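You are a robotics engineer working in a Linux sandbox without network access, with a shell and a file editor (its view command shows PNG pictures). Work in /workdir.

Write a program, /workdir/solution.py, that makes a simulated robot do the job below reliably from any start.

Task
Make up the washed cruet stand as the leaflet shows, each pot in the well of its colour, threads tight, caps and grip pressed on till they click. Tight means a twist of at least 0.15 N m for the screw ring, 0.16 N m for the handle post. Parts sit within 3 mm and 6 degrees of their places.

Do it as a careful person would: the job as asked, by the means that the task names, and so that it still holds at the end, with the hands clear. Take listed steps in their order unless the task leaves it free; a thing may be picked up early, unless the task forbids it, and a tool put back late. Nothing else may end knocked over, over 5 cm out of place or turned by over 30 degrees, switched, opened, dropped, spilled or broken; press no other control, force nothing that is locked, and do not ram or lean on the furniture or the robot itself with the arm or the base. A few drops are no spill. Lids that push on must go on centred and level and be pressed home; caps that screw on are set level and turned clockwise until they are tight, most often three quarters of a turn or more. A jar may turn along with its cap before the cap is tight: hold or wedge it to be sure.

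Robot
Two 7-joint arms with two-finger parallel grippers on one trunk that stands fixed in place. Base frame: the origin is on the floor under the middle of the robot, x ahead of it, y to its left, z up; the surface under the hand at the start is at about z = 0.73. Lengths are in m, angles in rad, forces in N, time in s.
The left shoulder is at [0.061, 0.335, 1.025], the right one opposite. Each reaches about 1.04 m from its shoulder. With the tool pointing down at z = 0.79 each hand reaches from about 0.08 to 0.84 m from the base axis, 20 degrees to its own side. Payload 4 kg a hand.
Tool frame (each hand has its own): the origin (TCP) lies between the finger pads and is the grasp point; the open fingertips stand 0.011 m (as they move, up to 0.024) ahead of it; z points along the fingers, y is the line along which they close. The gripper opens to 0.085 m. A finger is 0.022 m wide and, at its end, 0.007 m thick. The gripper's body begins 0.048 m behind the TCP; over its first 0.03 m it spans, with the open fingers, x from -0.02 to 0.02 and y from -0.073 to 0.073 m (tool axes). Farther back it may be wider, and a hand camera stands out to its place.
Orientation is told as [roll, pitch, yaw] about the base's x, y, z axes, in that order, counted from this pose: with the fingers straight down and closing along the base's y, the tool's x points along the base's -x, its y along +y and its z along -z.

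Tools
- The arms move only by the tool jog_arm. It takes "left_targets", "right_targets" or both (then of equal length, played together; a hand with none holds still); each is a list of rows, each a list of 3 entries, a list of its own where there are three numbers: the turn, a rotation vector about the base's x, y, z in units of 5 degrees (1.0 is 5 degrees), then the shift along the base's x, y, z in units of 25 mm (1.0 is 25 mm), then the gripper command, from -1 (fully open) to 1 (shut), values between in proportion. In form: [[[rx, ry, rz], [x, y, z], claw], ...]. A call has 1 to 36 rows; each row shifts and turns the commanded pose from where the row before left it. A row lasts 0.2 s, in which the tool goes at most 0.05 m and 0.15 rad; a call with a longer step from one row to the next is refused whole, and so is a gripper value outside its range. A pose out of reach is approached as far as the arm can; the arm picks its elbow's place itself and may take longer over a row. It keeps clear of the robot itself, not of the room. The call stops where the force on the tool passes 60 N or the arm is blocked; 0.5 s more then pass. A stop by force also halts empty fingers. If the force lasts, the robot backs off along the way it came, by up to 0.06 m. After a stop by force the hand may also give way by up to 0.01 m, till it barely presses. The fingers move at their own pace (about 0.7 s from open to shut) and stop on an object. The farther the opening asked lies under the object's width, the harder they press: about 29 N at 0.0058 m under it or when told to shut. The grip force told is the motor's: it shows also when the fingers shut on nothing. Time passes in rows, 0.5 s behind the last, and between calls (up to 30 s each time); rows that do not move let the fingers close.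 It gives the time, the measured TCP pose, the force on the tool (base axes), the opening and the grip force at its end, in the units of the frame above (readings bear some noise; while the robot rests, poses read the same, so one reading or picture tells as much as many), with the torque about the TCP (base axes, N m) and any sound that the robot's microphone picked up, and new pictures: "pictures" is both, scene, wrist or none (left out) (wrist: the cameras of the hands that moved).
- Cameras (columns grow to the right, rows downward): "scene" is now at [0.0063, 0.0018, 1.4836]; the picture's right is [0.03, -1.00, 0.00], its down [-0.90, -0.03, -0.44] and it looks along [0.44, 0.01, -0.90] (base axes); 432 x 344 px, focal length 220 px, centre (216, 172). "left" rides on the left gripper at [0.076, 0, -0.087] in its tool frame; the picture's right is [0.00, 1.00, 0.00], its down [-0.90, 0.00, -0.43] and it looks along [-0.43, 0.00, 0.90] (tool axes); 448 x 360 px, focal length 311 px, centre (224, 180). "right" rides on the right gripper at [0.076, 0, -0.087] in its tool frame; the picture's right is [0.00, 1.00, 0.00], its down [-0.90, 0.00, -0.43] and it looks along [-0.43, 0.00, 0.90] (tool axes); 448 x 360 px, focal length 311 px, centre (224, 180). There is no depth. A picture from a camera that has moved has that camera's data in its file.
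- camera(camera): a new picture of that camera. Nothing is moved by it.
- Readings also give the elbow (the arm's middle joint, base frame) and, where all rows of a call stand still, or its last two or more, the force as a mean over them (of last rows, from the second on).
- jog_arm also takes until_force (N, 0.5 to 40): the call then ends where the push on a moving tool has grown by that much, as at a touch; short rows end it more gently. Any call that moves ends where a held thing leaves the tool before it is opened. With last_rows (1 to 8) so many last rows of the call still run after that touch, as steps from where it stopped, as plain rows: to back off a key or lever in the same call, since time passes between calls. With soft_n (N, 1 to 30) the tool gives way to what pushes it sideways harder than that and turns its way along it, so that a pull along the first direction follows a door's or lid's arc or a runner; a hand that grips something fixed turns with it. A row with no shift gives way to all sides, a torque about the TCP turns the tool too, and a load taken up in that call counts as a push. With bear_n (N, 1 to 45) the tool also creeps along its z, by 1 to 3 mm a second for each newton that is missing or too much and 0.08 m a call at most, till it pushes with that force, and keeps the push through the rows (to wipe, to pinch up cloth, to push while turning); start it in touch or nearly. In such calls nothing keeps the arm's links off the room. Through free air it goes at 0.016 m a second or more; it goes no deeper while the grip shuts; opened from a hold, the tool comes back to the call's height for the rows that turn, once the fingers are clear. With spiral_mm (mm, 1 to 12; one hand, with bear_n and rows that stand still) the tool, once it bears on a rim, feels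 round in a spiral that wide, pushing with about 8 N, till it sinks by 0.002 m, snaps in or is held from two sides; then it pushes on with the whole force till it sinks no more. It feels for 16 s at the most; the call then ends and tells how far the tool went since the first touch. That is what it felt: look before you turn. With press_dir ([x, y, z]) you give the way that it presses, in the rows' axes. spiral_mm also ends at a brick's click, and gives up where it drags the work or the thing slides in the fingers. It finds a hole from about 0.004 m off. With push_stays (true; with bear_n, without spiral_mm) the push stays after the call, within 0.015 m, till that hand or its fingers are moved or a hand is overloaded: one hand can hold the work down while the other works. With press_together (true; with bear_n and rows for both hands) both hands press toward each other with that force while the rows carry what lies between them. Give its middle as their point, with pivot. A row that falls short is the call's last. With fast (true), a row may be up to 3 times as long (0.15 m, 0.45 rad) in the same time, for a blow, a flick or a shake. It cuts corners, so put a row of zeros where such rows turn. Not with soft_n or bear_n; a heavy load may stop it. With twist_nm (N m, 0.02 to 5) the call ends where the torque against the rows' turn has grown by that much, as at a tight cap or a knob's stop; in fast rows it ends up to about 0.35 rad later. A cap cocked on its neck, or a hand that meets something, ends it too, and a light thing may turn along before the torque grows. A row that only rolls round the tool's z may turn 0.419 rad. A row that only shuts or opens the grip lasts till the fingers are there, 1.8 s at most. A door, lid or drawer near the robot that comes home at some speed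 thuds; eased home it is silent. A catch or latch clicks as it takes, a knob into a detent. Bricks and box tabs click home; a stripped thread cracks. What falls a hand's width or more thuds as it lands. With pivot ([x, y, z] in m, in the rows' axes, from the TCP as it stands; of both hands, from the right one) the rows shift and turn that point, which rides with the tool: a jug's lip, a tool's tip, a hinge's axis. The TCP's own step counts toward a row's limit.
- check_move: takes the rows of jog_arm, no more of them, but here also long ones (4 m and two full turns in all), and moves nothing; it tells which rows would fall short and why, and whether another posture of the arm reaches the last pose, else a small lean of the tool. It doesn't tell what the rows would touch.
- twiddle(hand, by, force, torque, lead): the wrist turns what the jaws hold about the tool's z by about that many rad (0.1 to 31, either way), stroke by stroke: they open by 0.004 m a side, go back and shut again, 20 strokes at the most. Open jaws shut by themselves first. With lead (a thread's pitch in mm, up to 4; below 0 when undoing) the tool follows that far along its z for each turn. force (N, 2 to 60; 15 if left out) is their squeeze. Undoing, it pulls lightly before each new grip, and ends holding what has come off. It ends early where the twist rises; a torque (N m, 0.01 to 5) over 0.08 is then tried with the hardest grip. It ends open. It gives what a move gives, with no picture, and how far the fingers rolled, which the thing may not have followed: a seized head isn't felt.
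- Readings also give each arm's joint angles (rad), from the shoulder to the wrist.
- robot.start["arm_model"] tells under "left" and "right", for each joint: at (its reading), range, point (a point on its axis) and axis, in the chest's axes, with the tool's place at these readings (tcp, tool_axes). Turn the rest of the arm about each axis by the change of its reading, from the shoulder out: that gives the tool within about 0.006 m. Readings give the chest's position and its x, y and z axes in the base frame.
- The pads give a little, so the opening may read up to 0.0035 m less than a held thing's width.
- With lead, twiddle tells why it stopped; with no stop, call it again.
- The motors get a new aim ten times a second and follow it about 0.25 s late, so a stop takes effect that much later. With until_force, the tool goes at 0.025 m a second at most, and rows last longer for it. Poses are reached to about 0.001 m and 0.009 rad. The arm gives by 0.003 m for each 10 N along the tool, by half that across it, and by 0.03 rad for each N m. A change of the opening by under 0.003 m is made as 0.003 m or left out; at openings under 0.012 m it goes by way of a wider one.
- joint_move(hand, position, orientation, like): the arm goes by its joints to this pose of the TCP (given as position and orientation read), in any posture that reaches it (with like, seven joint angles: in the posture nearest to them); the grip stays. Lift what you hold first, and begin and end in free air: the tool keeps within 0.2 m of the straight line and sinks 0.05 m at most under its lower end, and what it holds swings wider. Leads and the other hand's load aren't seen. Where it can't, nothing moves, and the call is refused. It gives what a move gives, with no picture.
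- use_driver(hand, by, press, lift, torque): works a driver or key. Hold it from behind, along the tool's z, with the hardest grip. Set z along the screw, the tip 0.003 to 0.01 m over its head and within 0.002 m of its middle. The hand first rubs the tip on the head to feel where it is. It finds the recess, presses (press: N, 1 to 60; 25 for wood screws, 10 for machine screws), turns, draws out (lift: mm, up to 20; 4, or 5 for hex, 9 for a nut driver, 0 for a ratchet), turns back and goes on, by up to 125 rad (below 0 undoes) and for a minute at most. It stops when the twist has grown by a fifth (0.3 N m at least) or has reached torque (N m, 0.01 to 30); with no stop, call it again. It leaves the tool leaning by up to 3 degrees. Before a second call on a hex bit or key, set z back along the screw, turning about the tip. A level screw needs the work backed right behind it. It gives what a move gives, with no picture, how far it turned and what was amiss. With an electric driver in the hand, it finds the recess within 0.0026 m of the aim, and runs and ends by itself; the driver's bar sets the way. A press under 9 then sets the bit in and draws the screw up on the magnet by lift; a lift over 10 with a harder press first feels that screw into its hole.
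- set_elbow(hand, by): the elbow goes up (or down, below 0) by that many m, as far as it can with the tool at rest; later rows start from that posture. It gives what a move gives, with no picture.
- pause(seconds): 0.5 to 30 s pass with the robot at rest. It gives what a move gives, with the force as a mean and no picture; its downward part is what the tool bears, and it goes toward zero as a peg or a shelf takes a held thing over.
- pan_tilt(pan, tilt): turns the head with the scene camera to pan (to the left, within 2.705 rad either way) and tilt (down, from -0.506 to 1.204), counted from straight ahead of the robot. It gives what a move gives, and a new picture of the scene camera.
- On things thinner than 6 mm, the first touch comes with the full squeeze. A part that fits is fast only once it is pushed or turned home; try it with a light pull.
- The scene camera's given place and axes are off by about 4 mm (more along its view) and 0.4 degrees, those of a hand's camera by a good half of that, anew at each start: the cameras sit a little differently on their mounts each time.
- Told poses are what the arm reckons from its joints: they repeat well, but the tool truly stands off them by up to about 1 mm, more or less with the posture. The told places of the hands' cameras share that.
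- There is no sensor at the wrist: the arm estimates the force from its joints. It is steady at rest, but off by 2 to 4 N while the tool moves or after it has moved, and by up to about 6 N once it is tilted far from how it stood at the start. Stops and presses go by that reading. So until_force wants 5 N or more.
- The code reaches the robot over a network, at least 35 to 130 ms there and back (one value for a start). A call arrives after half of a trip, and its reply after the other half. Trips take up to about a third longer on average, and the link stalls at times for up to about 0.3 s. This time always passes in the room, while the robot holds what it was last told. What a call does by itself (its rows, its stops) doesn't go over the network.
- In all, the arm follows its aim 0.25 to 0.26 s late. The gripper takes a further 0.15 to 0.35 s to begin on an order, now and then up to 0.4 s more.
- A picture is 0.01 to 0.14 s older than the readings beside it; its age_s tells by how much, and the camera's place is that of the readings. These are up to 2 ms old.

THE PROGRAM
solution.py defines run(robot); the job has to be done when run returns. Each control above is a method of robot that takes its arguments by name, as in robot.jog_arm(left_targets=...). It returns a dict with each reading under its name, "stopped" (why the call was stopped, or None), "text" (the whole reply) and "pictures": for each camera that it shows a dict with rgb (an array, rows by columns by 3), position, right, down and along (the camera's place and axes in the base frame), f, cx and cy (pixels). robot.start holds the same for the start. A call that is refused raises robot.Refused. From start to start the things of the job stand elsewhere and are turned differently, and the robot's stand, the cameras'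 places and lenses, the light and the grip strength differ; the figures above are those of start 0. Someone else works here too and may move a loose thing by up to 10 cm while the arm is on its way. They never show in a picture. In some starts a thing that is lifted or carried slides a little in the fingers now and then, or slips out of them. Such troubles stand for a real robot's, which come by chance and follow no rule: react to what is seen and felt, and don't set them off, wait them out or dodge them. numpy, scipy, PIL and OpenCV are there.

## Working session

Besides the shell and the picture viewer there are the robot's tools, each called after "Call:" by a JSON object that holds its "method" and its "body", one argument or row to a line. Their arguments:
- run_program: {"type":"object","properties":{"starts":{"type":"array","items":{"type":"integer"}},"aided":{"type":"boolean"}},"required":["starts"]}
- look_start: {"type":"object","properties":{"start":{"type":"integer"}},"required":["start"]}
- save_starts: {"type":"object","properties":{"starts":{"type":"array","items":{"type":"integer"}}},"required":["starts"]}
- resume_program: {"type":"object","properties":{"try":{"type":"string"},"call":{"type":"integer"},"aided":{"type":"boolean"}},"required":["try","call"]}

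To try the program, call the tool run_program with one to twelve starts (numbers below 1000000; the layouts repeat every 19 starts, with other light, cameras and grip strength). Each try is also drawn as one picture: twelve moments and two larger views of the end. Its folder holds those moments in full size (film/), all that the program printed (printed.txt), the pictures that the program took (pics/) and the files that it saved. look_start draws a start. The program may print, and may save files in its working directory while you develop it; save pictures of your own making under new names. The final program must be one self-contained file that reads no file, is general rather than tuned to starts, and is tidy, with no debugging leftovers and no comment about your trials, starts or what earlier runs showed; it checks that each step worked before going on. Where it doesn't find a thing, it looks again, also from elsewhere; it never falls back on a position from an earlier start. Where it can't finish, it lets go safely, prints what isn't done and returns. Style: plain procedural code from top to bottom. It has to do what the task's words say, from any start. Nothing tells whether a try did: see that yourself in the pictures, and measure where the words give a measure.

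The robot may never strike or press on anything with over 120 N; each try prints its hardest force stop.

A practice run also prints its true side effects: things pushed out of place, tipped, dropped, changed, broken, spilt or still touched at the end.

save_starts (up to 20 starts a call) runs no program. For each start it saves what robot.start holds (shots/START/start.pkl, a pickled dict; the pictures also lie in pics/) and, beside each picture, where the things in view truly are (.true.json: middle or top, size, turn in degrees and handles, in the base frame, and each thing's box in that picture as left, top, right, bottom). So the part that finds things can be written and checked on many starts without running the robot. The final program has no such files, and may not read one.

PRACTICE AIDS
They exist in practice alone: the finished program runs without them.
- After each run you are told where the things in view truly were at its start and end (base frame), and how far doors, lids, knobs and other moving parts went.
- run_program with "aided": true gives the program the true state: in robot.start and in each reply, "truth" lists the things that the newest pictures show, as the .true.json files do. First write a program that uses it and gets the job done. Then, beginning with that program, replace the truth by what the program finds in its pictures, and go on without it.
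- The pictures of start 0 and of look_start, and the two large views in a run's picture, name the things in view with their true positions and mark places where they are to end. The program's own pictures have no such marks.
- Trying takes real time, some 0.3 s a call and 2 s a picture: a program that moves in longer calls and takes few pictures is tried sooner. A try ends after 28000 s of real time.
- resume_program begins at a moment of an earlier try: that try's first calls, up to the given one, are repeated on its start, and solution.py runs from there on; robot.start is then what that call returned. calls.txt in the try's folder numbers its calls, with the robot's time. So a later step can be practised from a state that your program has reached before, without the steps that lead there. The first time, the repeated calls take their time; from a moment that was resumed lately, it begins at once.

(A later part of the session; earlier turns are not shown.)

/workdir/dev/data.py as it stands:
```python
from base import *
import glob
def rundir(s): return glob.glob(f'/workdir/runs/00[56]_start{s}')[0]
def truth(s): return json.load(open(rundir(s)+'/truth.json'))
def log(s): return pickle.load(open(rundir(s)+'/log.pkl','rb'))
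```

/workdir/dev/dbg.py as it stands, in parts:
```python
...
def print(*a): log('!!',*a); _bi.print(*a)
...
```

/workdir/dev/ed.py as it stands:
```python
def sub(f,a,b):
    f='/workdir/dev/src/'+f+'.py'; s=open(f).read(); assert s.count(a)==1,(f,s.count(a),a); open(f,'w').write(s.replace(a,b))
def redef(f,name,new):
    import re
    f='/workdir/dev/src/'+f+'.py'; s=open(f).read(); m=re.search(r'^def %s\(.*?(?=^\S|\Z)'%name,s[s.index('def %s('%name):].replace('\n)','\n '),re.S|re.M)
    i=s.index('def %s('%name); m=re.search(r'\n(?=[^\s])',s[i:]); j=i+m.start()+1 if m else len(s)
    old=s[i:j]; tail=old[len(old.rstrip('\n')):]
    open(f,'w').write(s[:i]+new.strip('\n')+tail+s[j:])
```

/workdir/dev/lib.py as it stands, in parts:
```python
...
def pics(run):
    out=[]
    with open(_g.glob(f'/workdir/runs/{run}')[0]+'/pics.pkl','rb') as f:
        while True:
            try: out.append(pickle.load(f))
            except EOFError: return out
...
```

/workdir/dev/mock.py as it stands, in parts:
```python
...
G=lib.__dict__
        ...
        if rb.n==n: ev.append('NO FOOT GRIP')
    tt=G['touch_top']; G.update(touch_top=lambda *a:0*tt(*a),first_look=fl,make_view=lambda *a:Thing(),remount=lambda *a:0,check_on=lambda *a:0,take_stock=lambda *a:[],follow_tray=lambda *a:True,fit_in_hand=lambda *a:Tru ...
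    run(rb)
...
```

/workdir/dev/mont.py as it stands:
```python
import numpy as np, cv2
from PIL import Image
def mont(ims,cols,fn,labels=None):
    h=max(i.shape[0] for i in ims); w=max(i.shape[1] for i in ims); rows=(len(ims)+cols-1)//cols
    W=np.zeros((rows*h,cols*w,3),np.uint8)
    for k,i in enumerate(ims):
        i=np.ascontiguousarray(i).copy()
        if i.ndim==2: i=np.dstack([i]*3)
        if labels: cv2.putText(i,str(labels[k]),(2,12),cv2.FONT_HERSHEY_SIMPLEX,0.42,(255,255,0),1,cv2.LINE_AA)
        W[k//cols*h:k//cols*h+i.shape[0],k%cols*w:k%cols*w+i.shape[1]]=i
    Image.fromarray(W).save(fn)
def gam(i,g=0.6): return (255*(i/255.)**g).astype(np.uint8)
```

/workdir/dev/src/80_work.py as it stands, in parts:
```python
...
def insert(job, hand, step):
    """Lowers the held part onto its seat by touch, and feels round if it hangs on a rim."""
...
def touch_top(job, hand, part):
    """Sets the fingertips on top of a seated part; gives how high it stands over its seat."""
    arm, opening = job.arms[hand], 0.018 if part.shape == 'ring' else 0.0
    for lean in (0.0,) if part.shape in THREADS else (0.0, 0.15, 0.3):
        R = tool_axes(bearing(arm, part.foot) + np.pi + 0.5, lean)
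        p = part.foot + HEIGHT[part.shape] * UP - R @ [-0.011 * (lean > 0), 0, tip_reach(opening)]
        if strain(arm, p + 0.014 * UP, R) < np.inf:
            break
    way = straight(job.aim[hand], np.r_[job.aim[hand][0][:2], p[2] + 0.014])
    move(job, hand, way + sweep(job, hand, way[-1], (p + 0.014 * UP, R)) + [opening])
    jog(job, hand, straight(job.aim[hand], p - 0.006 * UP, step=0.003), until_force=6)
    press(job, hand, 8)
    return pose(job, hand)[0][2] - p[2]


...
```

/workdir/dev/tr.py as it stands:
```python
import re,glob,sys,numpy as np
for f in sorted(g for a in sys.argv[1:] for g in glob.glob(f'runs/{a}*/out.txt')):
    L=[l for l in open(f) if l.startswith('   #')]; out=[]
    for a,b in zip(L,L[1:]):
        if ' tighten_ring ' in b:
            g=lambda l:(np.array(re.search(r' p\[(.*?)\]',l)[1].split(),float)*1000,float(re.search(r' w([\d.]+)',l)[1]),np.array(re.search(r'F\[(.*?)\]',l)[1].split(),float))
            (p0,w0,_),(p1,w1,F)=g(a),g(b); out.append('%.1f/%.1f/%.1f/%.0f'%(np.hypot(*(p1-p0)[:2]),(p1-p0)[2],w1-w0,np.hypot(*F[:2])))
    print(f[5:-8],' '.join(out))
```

Call:
{"method": "run_program", "body": {
  "starts": [79,92,83,88,91,85,90,93],
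  "aided": true
}}

```text
start 79: the program ran to its end; ended at 1278 s after 444 calls; force stops 0; side effects: none; picture: runs/024_start79/film.png
truly, at the start (base frame, m): cruet tray middle [0.47, -0.06, 0.755], turned -90.0 degrees; brown cruet middle [0.381, 0.21, 0.783], turned 35.0 degrees; pourer middle [0.291, 0.276, 0.754], turned 29.0 degrees; green cruet middle [0.43, 0.467, 0.753], turned 1.0 degrees; pourer middle [0.293, 0.048, 0.754], turned -18.0 degrees; white shaker middle [0.603, -0.174, 0.771], turned -60.0 degrees; sifter middle [0.62, -0.424, 0.745], turned -57.0 degrees; blue shaker middle [0.462, -0.268, 0.771], turned 103.0 degrees; sifter middle [0.335, -0.109, 0.745], turned 24.0 degrees; red chilli pot middle [0.538, 0.305, 0.76], turned -48.0 degrees; steel liner middle [0.461, 0.248, 0.764], turned 179.0 degrees; red lid middle [0.361, 0.41, 0.749], turned 136.0 degrees; yellow toothpick pot middle [0.556, -0.567, 0.747], turned 6.0 degrees; dust cap middle [0.357, 0.314, 0.757], turned 43.0 degrees; dust cap middle [0.284, 0.165, 0.757], turned 81.0 degrees; screw ring middle [0.5, -0.405, 0.748], turned -110.0 degrees
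truly, at the end (base frame, m): cruet tray middle [0.471, -0.059, 0.755], turned -91.0 degrees; brown cruet middle [0.513, 0.025, 0.801], turned 34.0 degrees; green cruet middle [0.509, -0.145, 0.801], turned -43.0 degrees; white shaker middle [0.433, 0.05, 0.789], turned 5.0 degrees; blue shaker middle [0.432, -0.02, 0.789], turned 154.0 degrees; sifter middle [0.432, -0.019, 0.822], turned 91.0 degrees; red chilli pot middle [0.43, -0.162, 0.778], turned -99.0 degrees; steel liner middle [0.431, -0.162, 0.787], turned 178.0 degrees; red lid middle [0.43, -0.162, 0.82], turned 101.0 degrees; yellow toothpick pot middle [0.431, -0.088, 0.786], turned -125.0 degrees; dust cap middle [0.513, 0.025, 0.855], turned 46.0 degrees; dust cap middle [0.509, -0.145, 0.855], turned 81.0 degrees; screw ring middle [0.433, 0.05, 0.823], turned -57.0 degrees; screw ring middle [0.432, -0.02, 0.823], turned -166.0 degrees; yellow cap middle [0.431, -0.088, 0.814], turned -166.0 degrees; handle post middle [0.511, -0.06, 0.83], turned -82.0 degrees
trouble: the pourer needs another hold
trouble: the pourer needs another hold
the cruet stand is made up

start 92: the program ran to its end; ended at 1581 s after 542 calls; force stops 0; side effects: none; picture: runs/024_start92/film.png
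truly, at the start (base frame, m): cruet tray middle [0.57, 0.14, 0.755], turned -90.0 degrees; brown cruet middle [0.698, 0.188, 0.783], turned 50.0 degrees; pourer middle [0.626, 0.56, 0.754], turned 155.0 degrees; green cruet middle [0.533, 0.506, 0.783], turned 174.0 degrees; pourer middle [0.377, 0.335, 0.754], turned 169.0 degrees; white shaker middle [0.689, 0.05, 0.771], turned 165.0 degrees; sifter middle [0.554, -0.263, 0.745], turned 37.0 degrees; blue shaker middle [0.394, -0.192, 0.771], turned 115.0 degrees; sifter middle [0.486, -0.292, 0.745], turned -54.0 degrees; red chilli pot middle [0.57, 0.418, 0.76], turned -150.0 degrees; steel liner middle [0.412, 0.245, 0.764], turned -85.0 degrees; red lid middle [0.488, 0.59, 0.752], turned 3.0 degrees; yellow toothpick pot middle [0.713, -0.021, 0.768], turned 33.0 degrees; dust cap middle [0.381, 0.549, 0.757], turned 51.0 degrees; dust cap middle [0.543, 0.584, 0.757], turned 176.0 degrees; screw ring middle [0.641, -0.258, 0.748], turned 13.0 degrees
truly, at the end (base frame, m): cruet tray middle [0.572, 0.14, 0.755], turned -90.0 degrees; brown cruet middle [0.612, 0.225, 0.801], turned 50.0 degrees; green cruet middle [0.612, 0.055, 0.801], turned 164.0 degrees; white shaker middle [0.533, 0.249, 0.789], turned -169.0 degrees; blue shaker middle [0.533, 0.179, 0.789], turned -94.0 degrees; sifter middle [0.533, 0.179, 0.822], turned 65.0 degrees; red chilli pot middle [0.532, 0.036, 0.778], turned -170.0 degrees; steel liner middle [0.532, 0.036, 0.787], turned -85.0 degrees; red lid middle [0.533, 0.036, 0.82], turned 2.0 degrees; yellow toothpick pot middle [0.532, 0.11, 0.786], turned 29.0 degrees; dust cap middle [0.612, 0.225, 0.855], turned 51.0 degrees; dust cap middle [0.612, 0.055, 0.855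], turned 176.0 degrees; screw ring middle [0.533, 0.179, 0.823], turned 120.0 degrees; screw ring middle [0.533, 0.249, 0.823], turned 159.0 degrees; yellow cap middle [0.532, 0.11, 0.814], turned -136.0 degrees; handle post middle [0.612, 0.14, 0.83], turned -95.0 degrees
trouble: the left hand was stopped: stopped in row 4 (left hand): the held thing left the tool; the commanded pose is now the measured one
trouble: the left hand was stopped: stopped in row 6 (left hand): the held thing left the tool; the commanded pose is now the measured one
trouble: the chilli pot needs another hold
trouble: the left hand was stopped: stopped in row 10 (left hand): the held thing left the tool; the commanded pose is now the measured one
trouble: the sifter has been moved
trouble: the fingertips slid off the ring
the cruet stand is made up

start 83: the program ran to its end; ended at 1142 s after 386 calls; force stops 0; side effects: none; picture: runs/024_start83/film.png
truly, at the start (base frame, m): cruet tray middle [0.42, 0.09, 0.755], turned -90.0 degrees; brown cruet middle [0.291, 0.088, 0.783], turned 159.0 degrees; pourer middle [0.511, 0.32, 0.754], turned 77.0 degrees; green cruet middle [0.51, 0.39, 0.783], turned -90.0 degrees; pourer middle [0.306, 0.441, 0.754], turned -34.0 degrees; white shaker middle [0.275, -0.133, 0.771], turned -109.0 degrees; sifter middle [0.41, -0.24, 0.745], turned 145.0 degrees; blue shaker middle [0.245, -0.201, 0.771], turned 111.0 degrees; sifter middle [0.346, -0.162, 0.745], turned 167.0 degrees; red chilli pot middle [0.464, 0.481, 0.76], turned 116.0 degrees; steel liner middle [0.381, 0.507, 0.764], turned -13.0 degrees; red lid middle [0.289, 0.315, 0.752], turned 1.0 degrees; yellow toothpick pot middle [0.547, -0.292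, 0.768], turned 178.0 degrees; dust cap middle [0.269, 0.202, 0.757], turned -133.0 degrees; dust cap middle [0.232, 0.524, 0.757], turned -92.0 degrees; screw ring middle [0.261, -0.03, 0.748], turned -139.0 degrees
truly, at the end (base frame, m): cruet tray middle [0.421, 0.09, 0.755], turned -90.0 degrees; brown cruet middle [0.462, 0.175, 0.801], turned 157.0 degrees; green cruet middle [0.461, 0.005, 0.801], turned -91.0 degrees; white shaker middle [0.381, 0.199, 0.789], turned -60.0 degrees; sifter middle [0.381, 0.199, 0.822], turned -148.0 degrees; blue shaker middle [0.382, 0.128, 0.789], turned 177.0 degrees; sifter middle [0.382, 0.129, 0.822], turned -130.0 degrees; red chilli pot middle [0.382, -0.013, 0.778], turned 116.0 degrees; steel liner middle [0.382, -0.013, 0.787], turned -66.0 degrees; red lid middle [0.381, -0.013, 0.82], turned 2.0 degrees; yellow toothpick pot middle [0.381, 0.06, 0.786], turned -142.0 degrees; dust cap middle [0.461, 0.005, 0.855], turned -133.0 degrees; dust cap middle [0.462, 0.175, 0.855], turned -95.0 degrees; screw ring middle [0.382, 0.128, 0.823], turned -78.0 degrees; screw ring middle [0.381, 0.199, 0.823], turned -124.0 degrees; yellow cap middle [0.381, 0.06, 0.814], turned 28.0 degrees
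trouble: the shaker needs another hold
trouble: the shaker needs another hold
the cruet stand is made up

start 88: the program ran to its end; ended at 642 s after 200 calls; force stops 0; side effects: none; picture: runs/024_start88/film.png
truly, at the start (base frame, m): cruet tray middle [0.47, -0.01, 0.755], turned -90.0 degrees; brown cruet middle [0.603, -0.009, 0.783], turned 113.0 degrees; pourer middle [0.338, 0.276, 0.754], turned 134.0 degrees; green cruet middle [0.407, 0.284, 0.783], turned -88.0 degrees; pourer middle [0.544, 0.194, 0.754], turned -16.0 degrees; white shaker middle [0.377, -0.323, 0.771], turned 34.0 degrees; sifter middle [0.323, -0.389, 0.745], turned 149.0 degrees; blue shaker middle [0.608, -0.16, 0.771], turned -37.0 degrees; sifter middle [0.498, -0.214, 0.745], turned -112.0 degrees; red chilli pot middle [0.552, 0.438, 0.76], turned -25.0 degrees; steel liner middle [0.408, 0.463, 0.761], turned 146.0 degrees; red lid middle [0.32, 0.376, 0.752], turned -113.0 degrees; yellow toothpick pot middle [0.584, -0.397, 0.768], turned -73.0 degrees; dust cap middle [0.486, 0.289, 0.757], turned 179.0 degrees; dust cap middle [0.299, -0.038, 0.757], turned 158.0 degrees; screw ring middle [0.458, -0.442, 0.748], turned 159.0 degrees
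truly, at the end (base frame, m): cruet tray middle [0.47, -0.011, 0.755], turned -90.0 degrees; brown cruet middle [0.511, 0.074, 0.801], turned 113.0 degrees; pourer middle [0.338, 0.276, 0.754], turned 134.0 degrees; green cruet middle [0.509, -0.096, 0.801], turned -88.0 degrees; pourer middle [0.544, 0.194, 0.754], turned -16.0 degrees; white shaker middle [0.431, 0.097, 0.789], turned 33.0 degrees; sifter middle [0.323, -0.389, 0.745], turned 149.0 degrees; blue shaker middle [0.43, 0.027, 0.789], turned -37.0 degrees; sifter middle [0.498, -0.214, 0.745], turned -112.0 degrees; red chilli pot middle [0.429, -0.115, 0.778], turned -14.0 degrees; steel liner middle [0.408, 0.463, 0.761], turned 146.0 degrees; red lid middle [0.32, 0.376, 0.752], turned -113.0 degrees; yellow toothpick pot middle [0.987, -0.556, 0.747], turned 150.0 degrees; dust cap middle [0.486, 0.289, 0.757], turned 179.0 degrees; dust cap middle [0.299, -0.038, 0.757], turned 158.0 degrees; screw ring middle [0.458, -0.442, 0.748], turned 159.0 degrees
trouble: the right hand was stopped: stopped in row 6 (right hand): the held thing left the tool; the commanded pose is now the measured one
not done: the yellow toothpick pot for the yellow spot
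not done: the steel liner for the red spot
not done: the steel pourer for the green spot
not done: the steel pourer for the brown spot
not done: the steel sifter for the blue spot
not done: the steel sifter for the white spot
not done: the black ring for the blue spot
not done: the black ring for the white spot
not done: the red dust cap for the green spot
not done: the red dust cap for the brown spot
not done: the brown grip for the stud spot
not done: the red lid for the red spot
not done: the yellow cap for the yellow spot

start 91: the program ran to its end; ended at 1173 s after 401 calls; force stops 0; side effects: none; picture: runs/024_start91/film.png
truly, at the start (base frame, m): cruet tray middle [0.42, 0.19, 0.755], turned -90.0 degrees; brown cruet middle [0.534, 0.4, 0.783], turned -94.0 degrees; pourer middle [0.233, 0.534, 0.754], turned -173.0 degrees; green cruet middle [0.503, 0.529, 0.783], turned 84.0 degrees; pourer middle [0.306, 0.248, 0.754], turned 114.0 degrees; white shaker middle [0.437, -0.092, 0.771], turned 73.0 degrees; sifter middle [0.282, 0.084, 0.745], turned 74.0 degrees; blue shaker middle [0.353, -0.064, 0.771], turned -46.0 degrees; sifter middle [0.27, -0.179, 0.745], turned -31.0 degrees; red chilli pot middle [0.549, 0.248, 0.76], turned -130.0 degrees; steel liner middle [0.37, 0.623, 0.764], turned 6.0 degrees; red lid middle [0.424, 0.412, 0.752], turned -173.0 degrees; yellow toothpick pot middle [0.536, 0.126, 0.768], turned -68.0 degrees; dust cap middle [0.57, 0.569, 0.757], turned 171.0 degrees; dust cap middle [0.352, 0.495, 0.757], turned -176.0 degrees; screw ring middle [0.41, -0.243, 0.748], turned 39.0 degrees
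truly, at the end (base frame, m): cruet tray middle [0.421, 0.191, 0.755], turned -91.0 degrees; brown cruet middle [0.462, 0.275, 0.801], turned -95.0 degrees; green cruet middle [0.46, 0.106, 0.801], turned 81.0 degrees; white shaker middle [0.383, 0.3, 0.789], turned 138.0 degrees; sifter middle [0.382, 0.23, 0.822], turned 133.0 degrees; blue shaker middle [0.383, 0.23, 0.789], turned 4.0 degrees; red chilli pot middle [0.381, 0.087, 0.778], turned -130.0 degrees; steel liner middle [0.381, 0.087, 0.787], turned 5.0 degrees; red lid middle [0.38, 0.088, 0.82], turned -174.0 degrees; yellow toothpick pot middle [0.382, 0.161, 0.786], turned -28.0 degrees; dust cap middle [0.462, 0.275, 0.855], turned 171.0 degrees; dust cap middle [0.46, 0.106, 0.855], turned -176.0 degrees; screw ring middle [0.383, 0.23, 0.823], turned 85.0 degrees; screw ring middle [0.383, 0.3, 0.823], turned -15.0 degrees; yellow cap middle [0.382, 0.161, 0.814], turned 54.0 degrees; handle post middle [0.461, 0.19, 0.83], turned -91.0 degrees
trouble: the cruet needs another hold
the cruet stand is made up

start 85: the program ran to its end; ended at 1321 s after 450 calls; force stops 0; side effects: none; picture: runs/024_start85/film.png
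truly, at the start (base frame, m): cruet tray middle [0.295, 0.096, 0.755], turned -89.0 degrees; brown cruet middle [0.465, 0.498, 0.783], turned -7.0 degrees; pourer middle [0.548, -0.055, 0.754], turned 0.0 degrees; green cruet middle [0.456, 0.417, 0.783], turned 87.0 degrees; pourer middle [0.562, 0.062, 0.754], turned -107.0 degrees; white shaker middle [0.547, -0.118, 0.771], turned -19.0 degrees; sifter middle [0.418, -0.316, 0.745], turned -105.0 degrees; blue shaker middle [0.39, -0.157, 0.771], turned 6.0 degrees; sifter middle [0.239, -0.104, 0.745], turned -1.0 degrees; red chilli pot middle [0.589, 0.398, 0.757], turned 161.0 degrees; steel liner middle [0.251, 0.511, 0.762], turned 53.0 degrees; red lid middle [0.33, 0.51, 0.749], turned -117.0 degrees; yellow toothpick pot middle [0.318, -0.173, 0.768], turned -4.0 degrees; dust cap middle [0.547, 0.488, 0.757], turned 158.0 degrees; dust cap middle [0.32, 0.305, 0.757], turned 8.0 degrees; screw ring middle [0.374, -0.413, 0.748], turned 108.0 degrees
truly, at the end (base frame, m): cruet tray middle [0.294, 0.094, 0.755], turned -90.0 degrees; brown cruet middle [0.334, 0.18, 0.801], turned -7.0 degrees; green cruet middle [0.334, 0.009, 0.801], turned 87.0 degrees; white shaker middle [0.254, 0.203, 0.789], turned 89.0 degrees; blue shaker middle [0.255, 0.132, 0.789], turned 93.0 degrees; red chilli pot middle [0.254, -0.01, 0.778], turned 132.0 degrees; steel liner middle [0.255, -0.01, 0.787], turned 22.0 degrees; red lid middle [0.255, -0.009, 0.82], turned -159.0 degrees; yellow toothpick pot middle [0.254, 0.064, 0.786], turned -13.0 degrees; dust cap middle [0.334, 0.18, 0.855], turned 159.0 degrees; dust cap middle [0.334, 0.009, 0.855], turned 10.0 degrees; screw ring middle [0.254, 0.203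, 0.823], turned -115.0 degrees; screw ring middle [0.255, 0.132, 0.823], turned -117.0 degrees; yellow cap middle [0.254, 0.064, 0.814], turned -81.0 degrees; handle post middle [0.334, 0.094, 0.83], turned -77.0 degrees; wooden grip middle [0.334, 0.094, 0.91], turned -31.0 degrees
trouble: the shaker needs another hold
trouble: the shaker is not where it was taken to be
trouble: the shaker is not where it was taken to be
the cruet stand is made up

start 90: the program ran to its end; ended at 1314 s after 464 calls; force stops 0; side effects: none; picture: runs/024_start90/film.png
truly, at the start (base frame, m): cruet tray middle [0.556, -0.138, 0.755], turned -77.0 degrees; brown cruet middle [0.739, 0.475, 0.753], turned 0.0 degrees; pourer middle [0.46, 0.307, 0.754], turned -73.0 degrees; green cruet middle [0.589, 0.298, 0.783], turned 26.0 degrees; pourer middle [0.782, 0.184, 0.741], turned -148.0 degrees; white shaker middle [0.659, -0.488, 0.771], turned 166.0 degrees; sifter middle [0.398, -0.005, 0.745], turned 2.0 degrees; blue shaker middle [0.702, -0.373, 0.771], turned -172.0 degrees; sifter middle [0.718, -0.239, 0.745], turned -24.0 degrees; red chilli pot middle [0.579, 0.137, 0.76], turned 130.0 degrees; steel liner middle [0.436, 0.23, 0.764], turned -166.0 degrees; red lid middle [0.662, 0.196, 0.752], turned 81.0 degrees; yellow toothpick pot middle [0.603, -0.373, 0.768], turned -26.0 degrees; dust cap middle [0.401, 0.109, 0.757], turned 13.0 degrees; dust cap middle [0.464, 0.131, 0.757], turned 140.0 degrees; screw ring middle [0.396, -0.066, 0.748], turned -66.0 degrees
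truly, at the end (base frame, m): cruet tray middle [0.556, -0.138, 0.755], turned -77.0 degrees; brown cruet middle [0.576, -0.047, 0.801], turned -13.0 degrees; green cruet middle [0.614, -0.212, 0.801], turned 27.0 degrees; white shaker middle [0.494, -0.041, 0.789], turned -109.0 degrees; blue shaker middle [0.509, -0.109, 0.789], turned -92.0 degrees; red chilli pot middle [0.54, -0.248, 0.778], turned 170.0 degrees; red lid middle [0.54, -0.249, 0.82], turned 80.0 degrees; yellow toothpick pot middle [0.523, -0.177, 0.786], turned -37.0 degrees; dust cap middle [0.576, -0.047, 0.855], turned 14.0 degrees; dust cap middle [0.614, -0.212, 0.855], turned 140.0 degrees; screw ring middle [0.509, -0.109, 0.823], turned -17.0 degrees; screw ring middle [0.494, -0.041, 0.823], turned 77.0 degrees; yellow cap middle [0.523, -0.177, 0.814], turned -128.0 degrees; handle post middle [0.595, -0.129, 0.83], turned -91.0 degrees; wooden grip middle [0.595, -0.129, 0.91], turned 87.0 degrees
the cruet stand is made up

start 93: the program ran to its end; ended at 1230 s after 431 calls; force stops 0; side effects: none; picture: runs/024_start93/film.png
truly, at the start (base frame, m): cruet tray middle [0.47, 0.04, 0.755], turned -90.0 degrees; brown cruet middle [0.6, 0.235, 0.783], turned 151.0 degrees; green cruet middle [0.587, 0.356, 0.783], turned 34.0 degrees; pourer middle [0.38, 0.316, 0.754], turned 130.0 degrees; white shaker middle [0.563, -0.272, 0.771], turned 73.0 degrees; sifter middle [0.623, -0.313, 0.745], turned 44.0 degrees; blue shaker middle [0.678, -0.209, 0.75], turned -87.0 degrees; sifter middle [0.339, -0.074, 0.745], turned -128.0 degrees; red chilli pot middle [0.385, 0.496, 0.76], turned 152.0 degrees; steel liner middle [0.611, 0.513, 0.761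], turned 41.0 degrees; red lid middle [0.378, 0.411, 0.752], turned 77.0 degrees; yellow toothpick pot middle [0.356, -0.404, 0.768], turned -81.0 degrees; dust cap middle [0.602, 0.073, 0.757], turned -143.0 degrees; dust cap middle [0.615, 0.158, 0.757], turned -151.0 degrees; screw ring middle [0.294, 0.068, 0.748], turned -13.0 degrees; screw ring middle [0.466, -0.265, 0.748], turned 153.0 degrees
truly, at the end (base frame, m): cruet tray middle [0.471, 0.041, 0.755], turned -90.0 degrees; brown cruet middle [0.511, 0.125, 0.801], turned 152.0 degrees; green cruet middle [0.51, -0.045, 0.801], turned 34.0 degrees; white shaker middle [0.432, 0.15, 0.789], turned 126.0 degrees; blue shaker middle [0.431, 0.08, 0.789], turned -10.0 degrees; sifter middle [0.431, 0.08, 0.822], turned -70.0 degrees; red chilli pot middle [0.431, -0.063, 0.778], turned 91.0 degrees; steel liner middle [0.431, -0.063, 0.787], turned 105.0 degrees; red lid middle [0.431, -0.062, 0.82], turned 77.0 degrees; yellow toothpick pot middle [0.431, 0.011, 0.786], turned 9.0 degrees; dust cap middle [0.51, -0.045, 0.855], turned -143.0 degrees; dust cap middle [0.511, 0.125, 0.855], turned -151.0 degrees; screw ring middle [0.431, 0.08, 0.823], turned 37.0 degrees; screw ring middle [0.432, 0.15, 0.823], turned -154.0 degrees; yellow cap middle [0.431, 0.011, 0.814], turned -13.0 degrees; handle post middle [0.511, 0.041, 0.83], turned -90.0 degrees
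the cruet stand is made up
```

View /workdir/runs/024_start88/film.png

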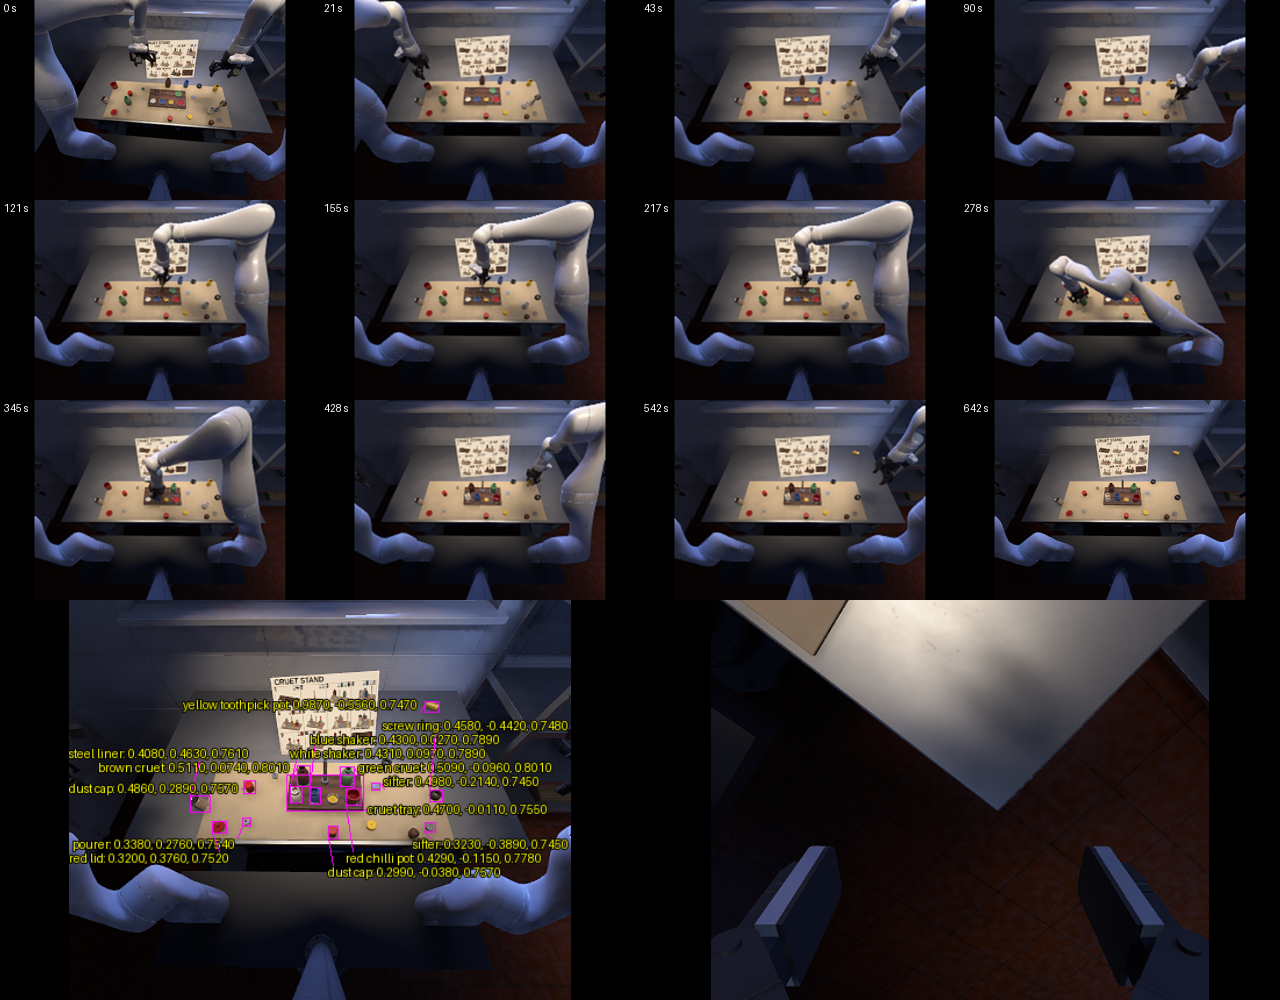

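```bash
cd /workdir
cut -c1-150 /tmp/mock1.txt | grep -v '| OK' | head; python3 dev/tr.py 024; grep -H "held thing left" runs/024*/out.txt | grep -v 'lift_off\|!!' | sed -E 's/ o\[.*w([0-9.]+) q\[[^]]*\]/ w\1/; s/runs.//; s/.out.txt: *//' | cut -c1-130; cat dev/show.sh
```

```text
Traceback (most recent call last):
  File "/workdir/dev/mock.py", line 86, in <module>
    run(rb)
    ~~~^^^^
  File "solution", line 1834, in run
  File "/workdir/dev/mock.py", line 80, in ms2
    def ms2(job,step): rb.step=step; return ms(job,step)
                                            ~~^^^^^^^^^^
  File "solution", line 1802, in make_step
  File "solution", line 1760, in make_fast
024_start79 1.7/-1.7/2.0/10 1.9/-0.5/-8.4/11 1.8/-0.1/-2.0/10 1.7/-0.3/0.8/10 3.2/-0.4/-2.0/12 2.7/-0.5/-2.0/10
024_start83 1.3/-0.5/1.1/5 1.9/-0.2/1.1/4 1.7/-0.5/1.1/5 2.3/-0.5/1.1/9 3.2/-0.1/-1.9/6 2.2/-1.3/-2.2/9
024_start85 0.7/-0.2/-1.9/4 1.5/0.0/-2.8/5 1.6/-0.6/-0.6/5 2.4/-0.4/0.7/7 3.0/-1.5/6.1/7 3.3/-0.4/-2.2/6
024_start88 
024_start90 2.5/-1.7/4.7/6 1.4/-2.7/7.8/9 2.5/-0.4/-3.1/8 3.4/-0.7/-0.7/8 2.9/-0.4/-1.9/8 3.8/-0.7/-1.5/7
024_start91 0.9/-0.3/0.6/3 1.7/-0.6/1.2/3 0.9/-0.5/1.2/3 1.4/-0.4/0.9/5 1.6/-0.3/1.2/4 1.9/-0.3/0.9/2
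024_start92 3.0/-1.1/3.7/9 1.7/-0.8/-1.4/11 2.4/-4.1/15.4/7 3.8/-5.0/23.8/2 2.9/-0.7/-1.4/4 3.1/-0.8/1.9/6 2.6/-0.6/-2.3/5 1.6/-0.9/2.0/8 2.5/-0.3/-1.1/7 2.6/-0.4/-3.7/6
024_start93 2.2/-0.3/-1.6/8 3.4/-0.7/-2.7/9 2.7/-0.8/-1.2/10 1.9/-0.5/-2.2/10 2.5/-0.7/-1.9/9 2.0/-0.4/-8.7/10
024_start88#140 432s line_up  r n16 p[0.5744 -0.3766 0.9808] w0.0 {'pictures': 'wrist'} ['heard: thud', 'stopped in row 6 (right h
024_start92#140 432s line_up  l n15 p[0.5693 0.4177 0.9258] w5.3 {'pictures': 'wrist'} ['stopped in row 4 (left hand): the held th
024_start92#149 456s line_up  l n15 p[0.5685 0.3981 0.9716] w15.7 {'pictures': 'wrist'} ['stopped in row 6 (left hand): the held t
024_start92#243 710s line_up  l n14 p[0.6164 0.3599 0.9579] w0.0 {'pictures': 'wrist'} ['heard: thud', 'stopped in row 10 (left ha
# show.sh run pattern before after [count]
grep -m${5:-1} -B$3 -A$4 -E "$2" runs/$1/out.txt | sed 's/ M\[[^]]*\]//; s/{.pictures.: .wrist.}/PIC/; s/stopped in row/row/; s/the force on the tool changed by as much as was asked/touch/' | cut -c1-230
```

```bash
cd /workdir; tail -3 /tmp/mock1.txt | cut -c1-200; cat > dev/rel2.py <<'E'
from lib import *
import sys,glob
for d in sorted(g for a in sys.argv[1:] for g in glob.glob(f'runs/{a}*')):
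    P=pics(d[5:]); out={}
    for e in P:
        T=e['truth'] or []
        for t in T:
            if 'shaker' in t['name'] and t['centre'][2]>.785:
                for u in T:
                    if u['name']=='screw ring' and np.hypot(*(np.array(u['centre'])-t['centre'])[:2])<.005:
                        o=out.setdefault(t['name'][0],[]); r=(u['yaw']-t['yaw'])%360
                        if u['centre'][2]>.83: o[:]=[r]
                        else: o[1:]=[r]
    print(d[5:],{k:round((v[0]-v[-1]+180)%360-180) for k,v in out.items()})
E
python3 dev/rel2.py 022 024
```

```text
                                                      ~~^^^^
  [Previous line repeated 991 more times]
RecursionError: maximum recursion depth exceeded
022_start60 {'b': 0}
022_start62 {'b': 0, 'w': 12}
022_start63 {'b': 0, 'w': 13}
022_start66 {'b': 14, 'w': 13}
022_start70 {'b': 13, 'w': 14}
022_start71 {'b': 13, 'w': 14}
022_start73 {}
022_start74 {'b': 13, 'w': 13}
024_start79 {'b': 12, 'w': 12}
024_start83 {'b': 13}
024_start85 {'b': 12, 'w': 12}
024_start88 {}
024_start90 {'b': 12, 'w': 0}
024_start91 {'b': 14}
024_start92 {'b': 13, 'w': 12}
024_start93 {'b': 12, 'w': 0}
```

```bash
cd /workdir; python3 - <<'E'
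s=open('dev/mock.py').read().replace("tt=G['touch_top']; G.update(touch_top=lambda *a:0*tt(*a),","G.update(touch_top=lambda *a,tt=G['touch_top']:0*tt(*a),"); open('dev/mock.py','w').write(s)
import sys; sys.path.insert(0,'dev')
from ed import *
sub('80_work',"0.018 if part.shape == 'ring'","0.0155 if part.shape == 'ring'")
E
cat dev/lib.py; cat dev/src/55_find.py dev/src/30_clear.py
```

```text
# loads the final-style sources as one namespace for offline work
import glob as _g, sys as _s
_s.path.insert(0,'/workdir/dev')
exec(compile(''.join(open(f).read() for f in sorted(_g.glob('/workdir/dev/src/*.py'))),'solution','exec'))
import data, pickle, json, time
SimpleNamespace=Thing
from mont import mont, gam
TNAMES={'handle post':'post','brown cruet':'cruet','green cruet':'cruet','white shaker':'shaker','blue shaker':'shaker','red chilli pot':'chilli pot','yellow toothpick pot':'toothpick pot','steel liner':'liner','pourer':'pourer','sifter':'sifter','screw ring':'ring','dust cap':'dust cap','wooden grip':'grip','red lid':'lid','yellow cap':'cap'}
COL={'handle post':'steel','brown cruet':'brown','green cruet':'green','white shaker':'white','blue shaker':'blue','red chilli pot':'red','yellow toothpick pot':'yellow','steel liner':'steel','pourer':'steel','sifter':'steel','screw ring':'black','dust cap':'red','wooden grip':'brown','red lid':'red','yellow cap':'yellow'}
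def truejob(s):
    T=data.truth(s); st=pickle.load(open(f'/workdir/shots/{s}/start.pkl','rb'))
    job=SimpleNamespace(now=st,parts=[],held={h:None for h in HANDS},aim={})
    job.arms={h:read_arm(st['arm_model'][h],np.array(st['chest position'])) for h in HANDS}
    for t in T:
        c=np.array(t['centre'])
        if t['name'] in TNAMES: pass
        elif 'tray' in t['name']: job.tray=SimpleNamespace(foot=np.array([c[0],c[1],BOARD_Z]),yaw=np.radians(t['yaw']))
        elif 'board' in t['name']: job.board=SimpleNamespace(foot=np.array([c[0],c[1],TABLE_Z]),yaw=0.)
        else:
            ly=np.radians(t['yaw']+90); job.leaflet=SimpleNamespace(foot=np.array([c[0],c[1],TABLE_Z])+turn_z(ly)@[-.0965,0,0],yaw=ly)
    return job
def crop_overlay(view,parts,edges=None,half=55,z=4,centre=None,both=True):
    c=project(view,middle_of(parts[0])[None])[0] if centre is None else centre; x0,y0=np.round(c-half).astype(int)
    M=np.float32([[z,0,-x0*z+(z-1)/2],[0,z,-y0*z+(z-1)/2]])
    im=gam(cv2.warpAffine(view.rgb,M,(2*half*z,2*half*z),flags=cv2.INTER_CUBIC),.7); ov=im.copy()
    for e in edges or [round_edges(p,view) for p in parts]:
        for q,w in zip(project(view,e[0]),e[2]):
            cv2.circle(ov,tuple(np.round(M@[*q,1]).astype(int)),1,(0,255,255) if w>.65 else (255,0,255),-1)
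    return np.hstack([im,ov]) if both else ov
_mv=make_view
def make_view(pic,*a):
    v=_mv(pic,*a); v.rgb=pic['rgb']; return v
def pics(run):
    out=[]
    with open(_g.glob(f'/workdir/runs/{run}')[0]+'/pics.pkl','rb') as f:
        while True:
            try: out.append(pickle.load(f))
            except EOFError: return out
def replay(run,upto=None,P=None):
    "job as the program had it at the picture with index upto (state before that picture), and all views so far"
    P=P or pics(run); k=upto if upto is not None else 15
    st=P[min(k,len(P)-1)]['state']; lay=int(run.split('start')[1])%19
    job=truejob(lay); job.now=P[min(k,len(P)-1)]['r']; job.mounts=st['mounts']
    for a in('tray','board','leaflet'): setattr(job,a,Thing(**st[a]))
    for d in st['parts']:
        p=Thing(**d); p.views=[]; p.step=d['step'] and Thing(**d['step']); job.parts.append(p)
        for h in d['held']: job.held[h]=p
    def view(i):
        e=P[i]; v=make_view(e['pic'],e['cam'],e['r'][e['cam']+'_gripper_width']); remount(v,job.mounts[e['cam']]); return v
    return job,P,view
def fresh(job): job.parts=[Thing(shape=a,colour=b,step=None,foot=None,axis=UP,views=[],score=0.,last_seen=None) for a,b,_,_ in STEPS]
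def pp(p): return '%s %s %s'%(p.colour,p.shape,'lost' if p.foot is None else '%s tilt %d sh %.2f sc %.1f'%(np.round(middle_of(p),3),np.degrees(tilt_of(p)),p.share,p.score))
def survey_of(run):
    P=pics(run); k=min(i for i,e in enumerate(P) if e['who']=='pick_up' or e['state']['mounts']['left'].any()); job,_,view=replay(run,k,P)
    return job,[view(i) for i in range(1,k) if P[i]['cam']!='scene' and P[i+1]['n']-P[i]['n']!=3]

# ---------------------------------------------------------------------------------------------
# Finding the board, the leaflet and the tray
# ---------------------------------------------------------------------------------------------

def rectangle(half, z):
    return [(sx * half[0], sy * half[1], z) for sx, sy in ((1, 1), (-1, 1), (-1, -1), (1, -1))]


def board_edges(board, view):
    return frame_edges(rectangle(BOARD_HALF, BOARD_Z - TABLE_Z), board, 0.015)


def leaflet_corners():
    return [(LEAFLET_LEAN * k, side * LEAFLET_HALF, LEAFLET_HEIGHT * k)
            for k, side in ((0, 1), (0, -1), (1, -1), (1, 1))]


def leaflet_edges(leaflet, view):
    return frame_edges(leaflet_corners(), leaflet, 0.012)


def tray_edges(tray, view):
    """The rims of the wells, and the plate's upper edges where they stand out from the board."""
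    plate = frame_edges(rectangle(TRAY_HALF, TRAY_TOP), tray, 0.004)
    away = (np.cross(plate[1], UP) * (view.eye - plate[0])).sum(axis=1) < 0
    points, tangents, weights = joined([round_edges(well, view) for well in wells_of(tray)])
    top = points[:, 2] > tray.foot[2] + WELL_RIM - 0.001
    return joined([tuple(a[away] for a in plate), (points[top], tangents[top], weights[top])])


def thinned(edges, count):
    every = max(1, len(edges[0]) // count)
    return edges[0][::every], edges[1][::every], every * edges[2][::every]


def search_slab(views, edges_of, middle, shifts, yaws):
    """The place and yaw at which a flat thing's edges match the views best."""
    best = None
    for yaw in yaws:
        slab = Thing(foot=middle, yaw=yaw)
        scores = sum(scan(view, thinned(edges_of(slab, view), 120), shifts) for view in views)
        if best is None or scores.max() > best[0]:
            best = scores.max(), Thing(foot=middle + shifts[scores.argmax()], yaw=yaw)
    return best[1]


def fit_slab(slab, views, edges_of, things=(), reaches=(4, 3, 2, 2)):
    """Refines a flat thing's place and yaw; gives the share of its edges that are matched."""
    sights = [(view, unhidden(edges_of(slab, view), view, things)) for view in views]
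    move, share, weight = align(sights, slab.foot, [0.01, 0.01, 0, 0, 0, 0.05], reaches)
    slab.foot, slab.yaw = slab.foot + move[:3], slab.yaw + move[5]
    return share * min(1.0, weight / 100)


def search_board(view):
    """The board is the patch of its size that is warmer in colour than the table round it."""
    warmth = np.log((view.image[..., 0] + 6) / (view.image[..., 2] + 6))
    middle = Thing(foot=np.array([0.52, 0.03, TABLE_Z]), yaw=0.0)
    points, tangents, _ = frame_edges(rectangle(BOARD_HALF, 0.004), middle, 0.04)
    shifts, inward = grid(0.25, 0.4, 0.008), 0.012 * np.cross(UP, tangents)
    inner, outer = [sample(warmth, project(view, shifts[:, None] + points + side * inward))
                    for side in (1, -1)]
    scores = np.clip(inner - outer, -0.2, 0.2).sum(axis=1)
    return search_slab([view], board_edges, middle.foot + shifts[scores.argmax()],
                       grid(0.012, 0.03, 0.003), np.linspace(-0.12, 0.12, 13))


def find_furniture(job, view):
    """Board, leaflet and tray in the head's picture; gives the poorest of their matches."""
    job.board = search_board(view)
    job.leaflet = search_slab([view], leaflet_edges, job.board.foot + [0.25, 0, 0],
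                              grid(0.12, 0.3, 0.006), np.linspace(-0.4, 0.4, 21))
    job.tray = search_slab([view], tray_edges, np.array([*job.board.foot[:2], BOARD_Z]),
                           grid(0.15, 0.33, 0.006), np.arange(80) * np.pi / 40)
    return min(fit_slab(job.board, [view], board_edges), fit_slab(job.tray, [view], tray_edges),
               fit_slab(job.leaflet, [view], leaflet_edges))


def calibrate(job, views):
    """Fits the tray and the hand cameras' places on their mounts to views from several sides."""
    spread = np.array([0.002] * 3 + [0.004] * 3)
    spread = np.r_[spread, spread, 0.02, 0.02, 0.0007, 0.05, np.full(3 * len(views), 0.0003)]
    fitted, start = np.zeros(len(spread)), copy_of(job.tray)
    for reach in (6, 5, 4, 3, 2, 2, 2):
        found = []
        for k, view in enumerate(views):
            points, tangents, weights = unhidden(tray_edges(job.tray, view), view, [])
            if len(points) < 20:
                continue
            points = points + fitted[16 + 3 * k:19 + 3 * k] + fitted[14] * UP
            offsets, clear, pull = edge_offsets(view, points, tangents, reach)
            rows, mount = np.zeros((len(points), len(spread))), 6 * HANDS.index(view.camera)
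            rows[:, mount:mount + 3] = -pull @ view.axes.T
            rows[:, mount + 3:mount + 6] = -np.cross(points - view.eye, pull) @ view.axes.T
            rows[:, 12:15] = rows[:, 16 + 3 * k:19 + 3 * k] = pull
            rows[:, 15] = np.cross(points - job.tray.foot, pull)[:, 2]
            found.append((rows, offsets, clear * weights))
        fitted += robust_step(*joined(found), spread, fitted, reach)
        job.tray.foot, job.tray.yaw = start.foot + [*fitted[12:14], 0], start.yaw + fitted[15]
        job.mounts = dict(zip(HANDS, fitted[:12].reshape(2, 6)))
        for view in views:
            remount(view, job.mounts[view.camera])

# ---------------------------------------------------------------------------------------------
# Room for the hand
# ---------------------------------------------------------------------------------------------

def tip_reach(opening):
    """How far the fingertips stand ahead of the TCP."""
    return np.sqrt(0.0572 ** 2 - (opening / 2 - 0.0062) ** 2) - 0.0334


@lru_cache(maxsize=None)
def hand_points(opening_mm):
    """Points on the skin of the fingers, the gripper, the camera and the wrist (tool frame)."""
    half, tip = opening_mm / 2, 1000 * tip_reach(opening_mm / 1000)
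    edge = np.array([(half, tip, 11), (half + 7, tip, 11), (half + 14, tip - 8, 11),
                     (half + 15, tip - 36, 11), (half + 28, tip - 41, 17),
                     (half + 33, tip - 50, 19), (63 + half / 4, -68 - half / 2, 19),
                     (38, -100, 20)])
    points = []
    for a, b in zip(edge, edge[1:]):
        for y, z, x in np.linspace(a, b, int(np.hypot(*(b - a)[:2]) / 8) + 2)[:-1]:
            points += [(sx * x, sy * y, z) for sx in (-1, -0.5, 0, 0.5, 1) for sy in (-1, 1)]
    points += [(x, y, z) for x in (-20, 0, 20) for y in range(-36, 37, 12) for z in (-46, -68, -90)]
    points += [(x, 0, -44) for x in range(-20, 21, 5)]
    points += [(r * np.cos(a), r * np.sin(a), z) for a in np.arange(16) * np.pi / 8
               for r, z in ((38, -102), (38, -125), (39, -150), (41, -180), (45, -215),
                            (48, -250), (50, -290), (50, -330))]
    points += [(x, y, z) for y in (-20, -7, 7, 20)
               for x, z in ((65, -95), (77, -89), (88, -85), (93, -96), (98, -107), (76, -116),
                            (52, -110), (-55, -87), (-55, -107), (-55, -127))]
    return np.array(points) / 1000


@lru_cache(maxsize=None)
def drums(shape):
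    """A part's bulk as a stack of (radius, bottom, top)."""
    p = np.array(PROFILES[shape]) / 1000
    return [(max(a[0], b[0]), a[1], b[1]) for a, b in zip(p, p[1:]) if b[1] > a[1]]


def gap(outward):
    """Distance to a convex body, from how far a point lies outside each pair of its faces."""
    outward = np.array(outward)
    return np.linalg.norm(np.maximum(outward, 0), axis=0) + np.minimum(outward.max(axis=0), 0)


def part_gap(part, points):
    d = points - part.foot
    along = d @ part.axis
    across = np.linalg.norm(d - along[:, None] * part.axis, axis=1)
    return np.min([gap([across - r, np.maximum(lo - along, along - hi)])
                   for r, lo, hi in drums(part.shape)], axis=0)


def slab_gap(slab, half, top, points):
    """Distance to a block that stands on the table, given its place and yaw."""
    local = np.abs((points - slab.foot) @ turn_z(slab.yaw))[:, :2] - half
    return gap([local[:, 0], local[:, 1], points[:, 2] - top])


def leaflet_gap(leaflet, points):
    """The leaflet leans back from its lower edge; the space behind it is kept free."""
    local = (points - leaflet.foot) @ turn_z(leaflet.yaw)
    before = local @ unit(np.array([-LEAFLET_HEIGHT, 0, LEAFLET_LEAN]))
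    return gap([before, np.abs(local[:, 1]) - LEAFLET_HALF, local[:, 2] - LEAFLET_HEIGHT])


def ground_gap(job, points):
    return np.minimum(points[:, 2] - TABLE_Z, slab_gap(job.board, BOARD_HALF, BOARD_Z, points))


def on_tray(tray, spot, height=0.0):
    return tray.foot + turn_z(tray.yaw) @ np.array([*SPOTS[spot], height])


def wells_of(tray):
    return [Thing(shape=spot, foot=on_tray(tray, spot), axis=UP) for spot in SPOTS]


def located(job, but=()):
    """The parts whose places on the table or the tray are known."""
    return [part for part in job.parts if part.foot is not None and part not in but]


def room(job, points, but=()):
    """The least distance from the points to the tray, the leaflet and the parts."""
    least = min(slab_gap(job.tray, TRAY_HALF, BOARD_Z + TRAY_TOP, points).min(),
                leaflet_gap(job.leaflet, points).min() - 0.012)
    for part in located(job, but) + wells_of(job.tray):
        near = points[((points - part.foot) ** 2).sum(axis=1) < (HEIGHT[part.shape] + 0.06) ** 2]
        if len(near):
            least = min(least, part_gap(part, near).min())
    return least


def hand_at(p, R, opening):
    return p + hand_points(int(round(opening * 1000))) @ R.T


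def part_points(shape, foot, axis):
    """Points on a part's skin."""
    ring = np.array([(np.cos(a), np.sin(a), 0) for a in np.arange(12) * np.pi / 6])
    local = [r * ring + z * UP for r, lo, hi in drums(shape)
             for z in np.linspace(lo, hi, int((hi - lo) / 0.015) + 2)]
    return foot + np.vstack(local) @ turn_onto(UP, unit(axis + [1e-6, 0, 0])).T


def skin(part):
    return part_points(part.shape, part.foot, part.axis)
```

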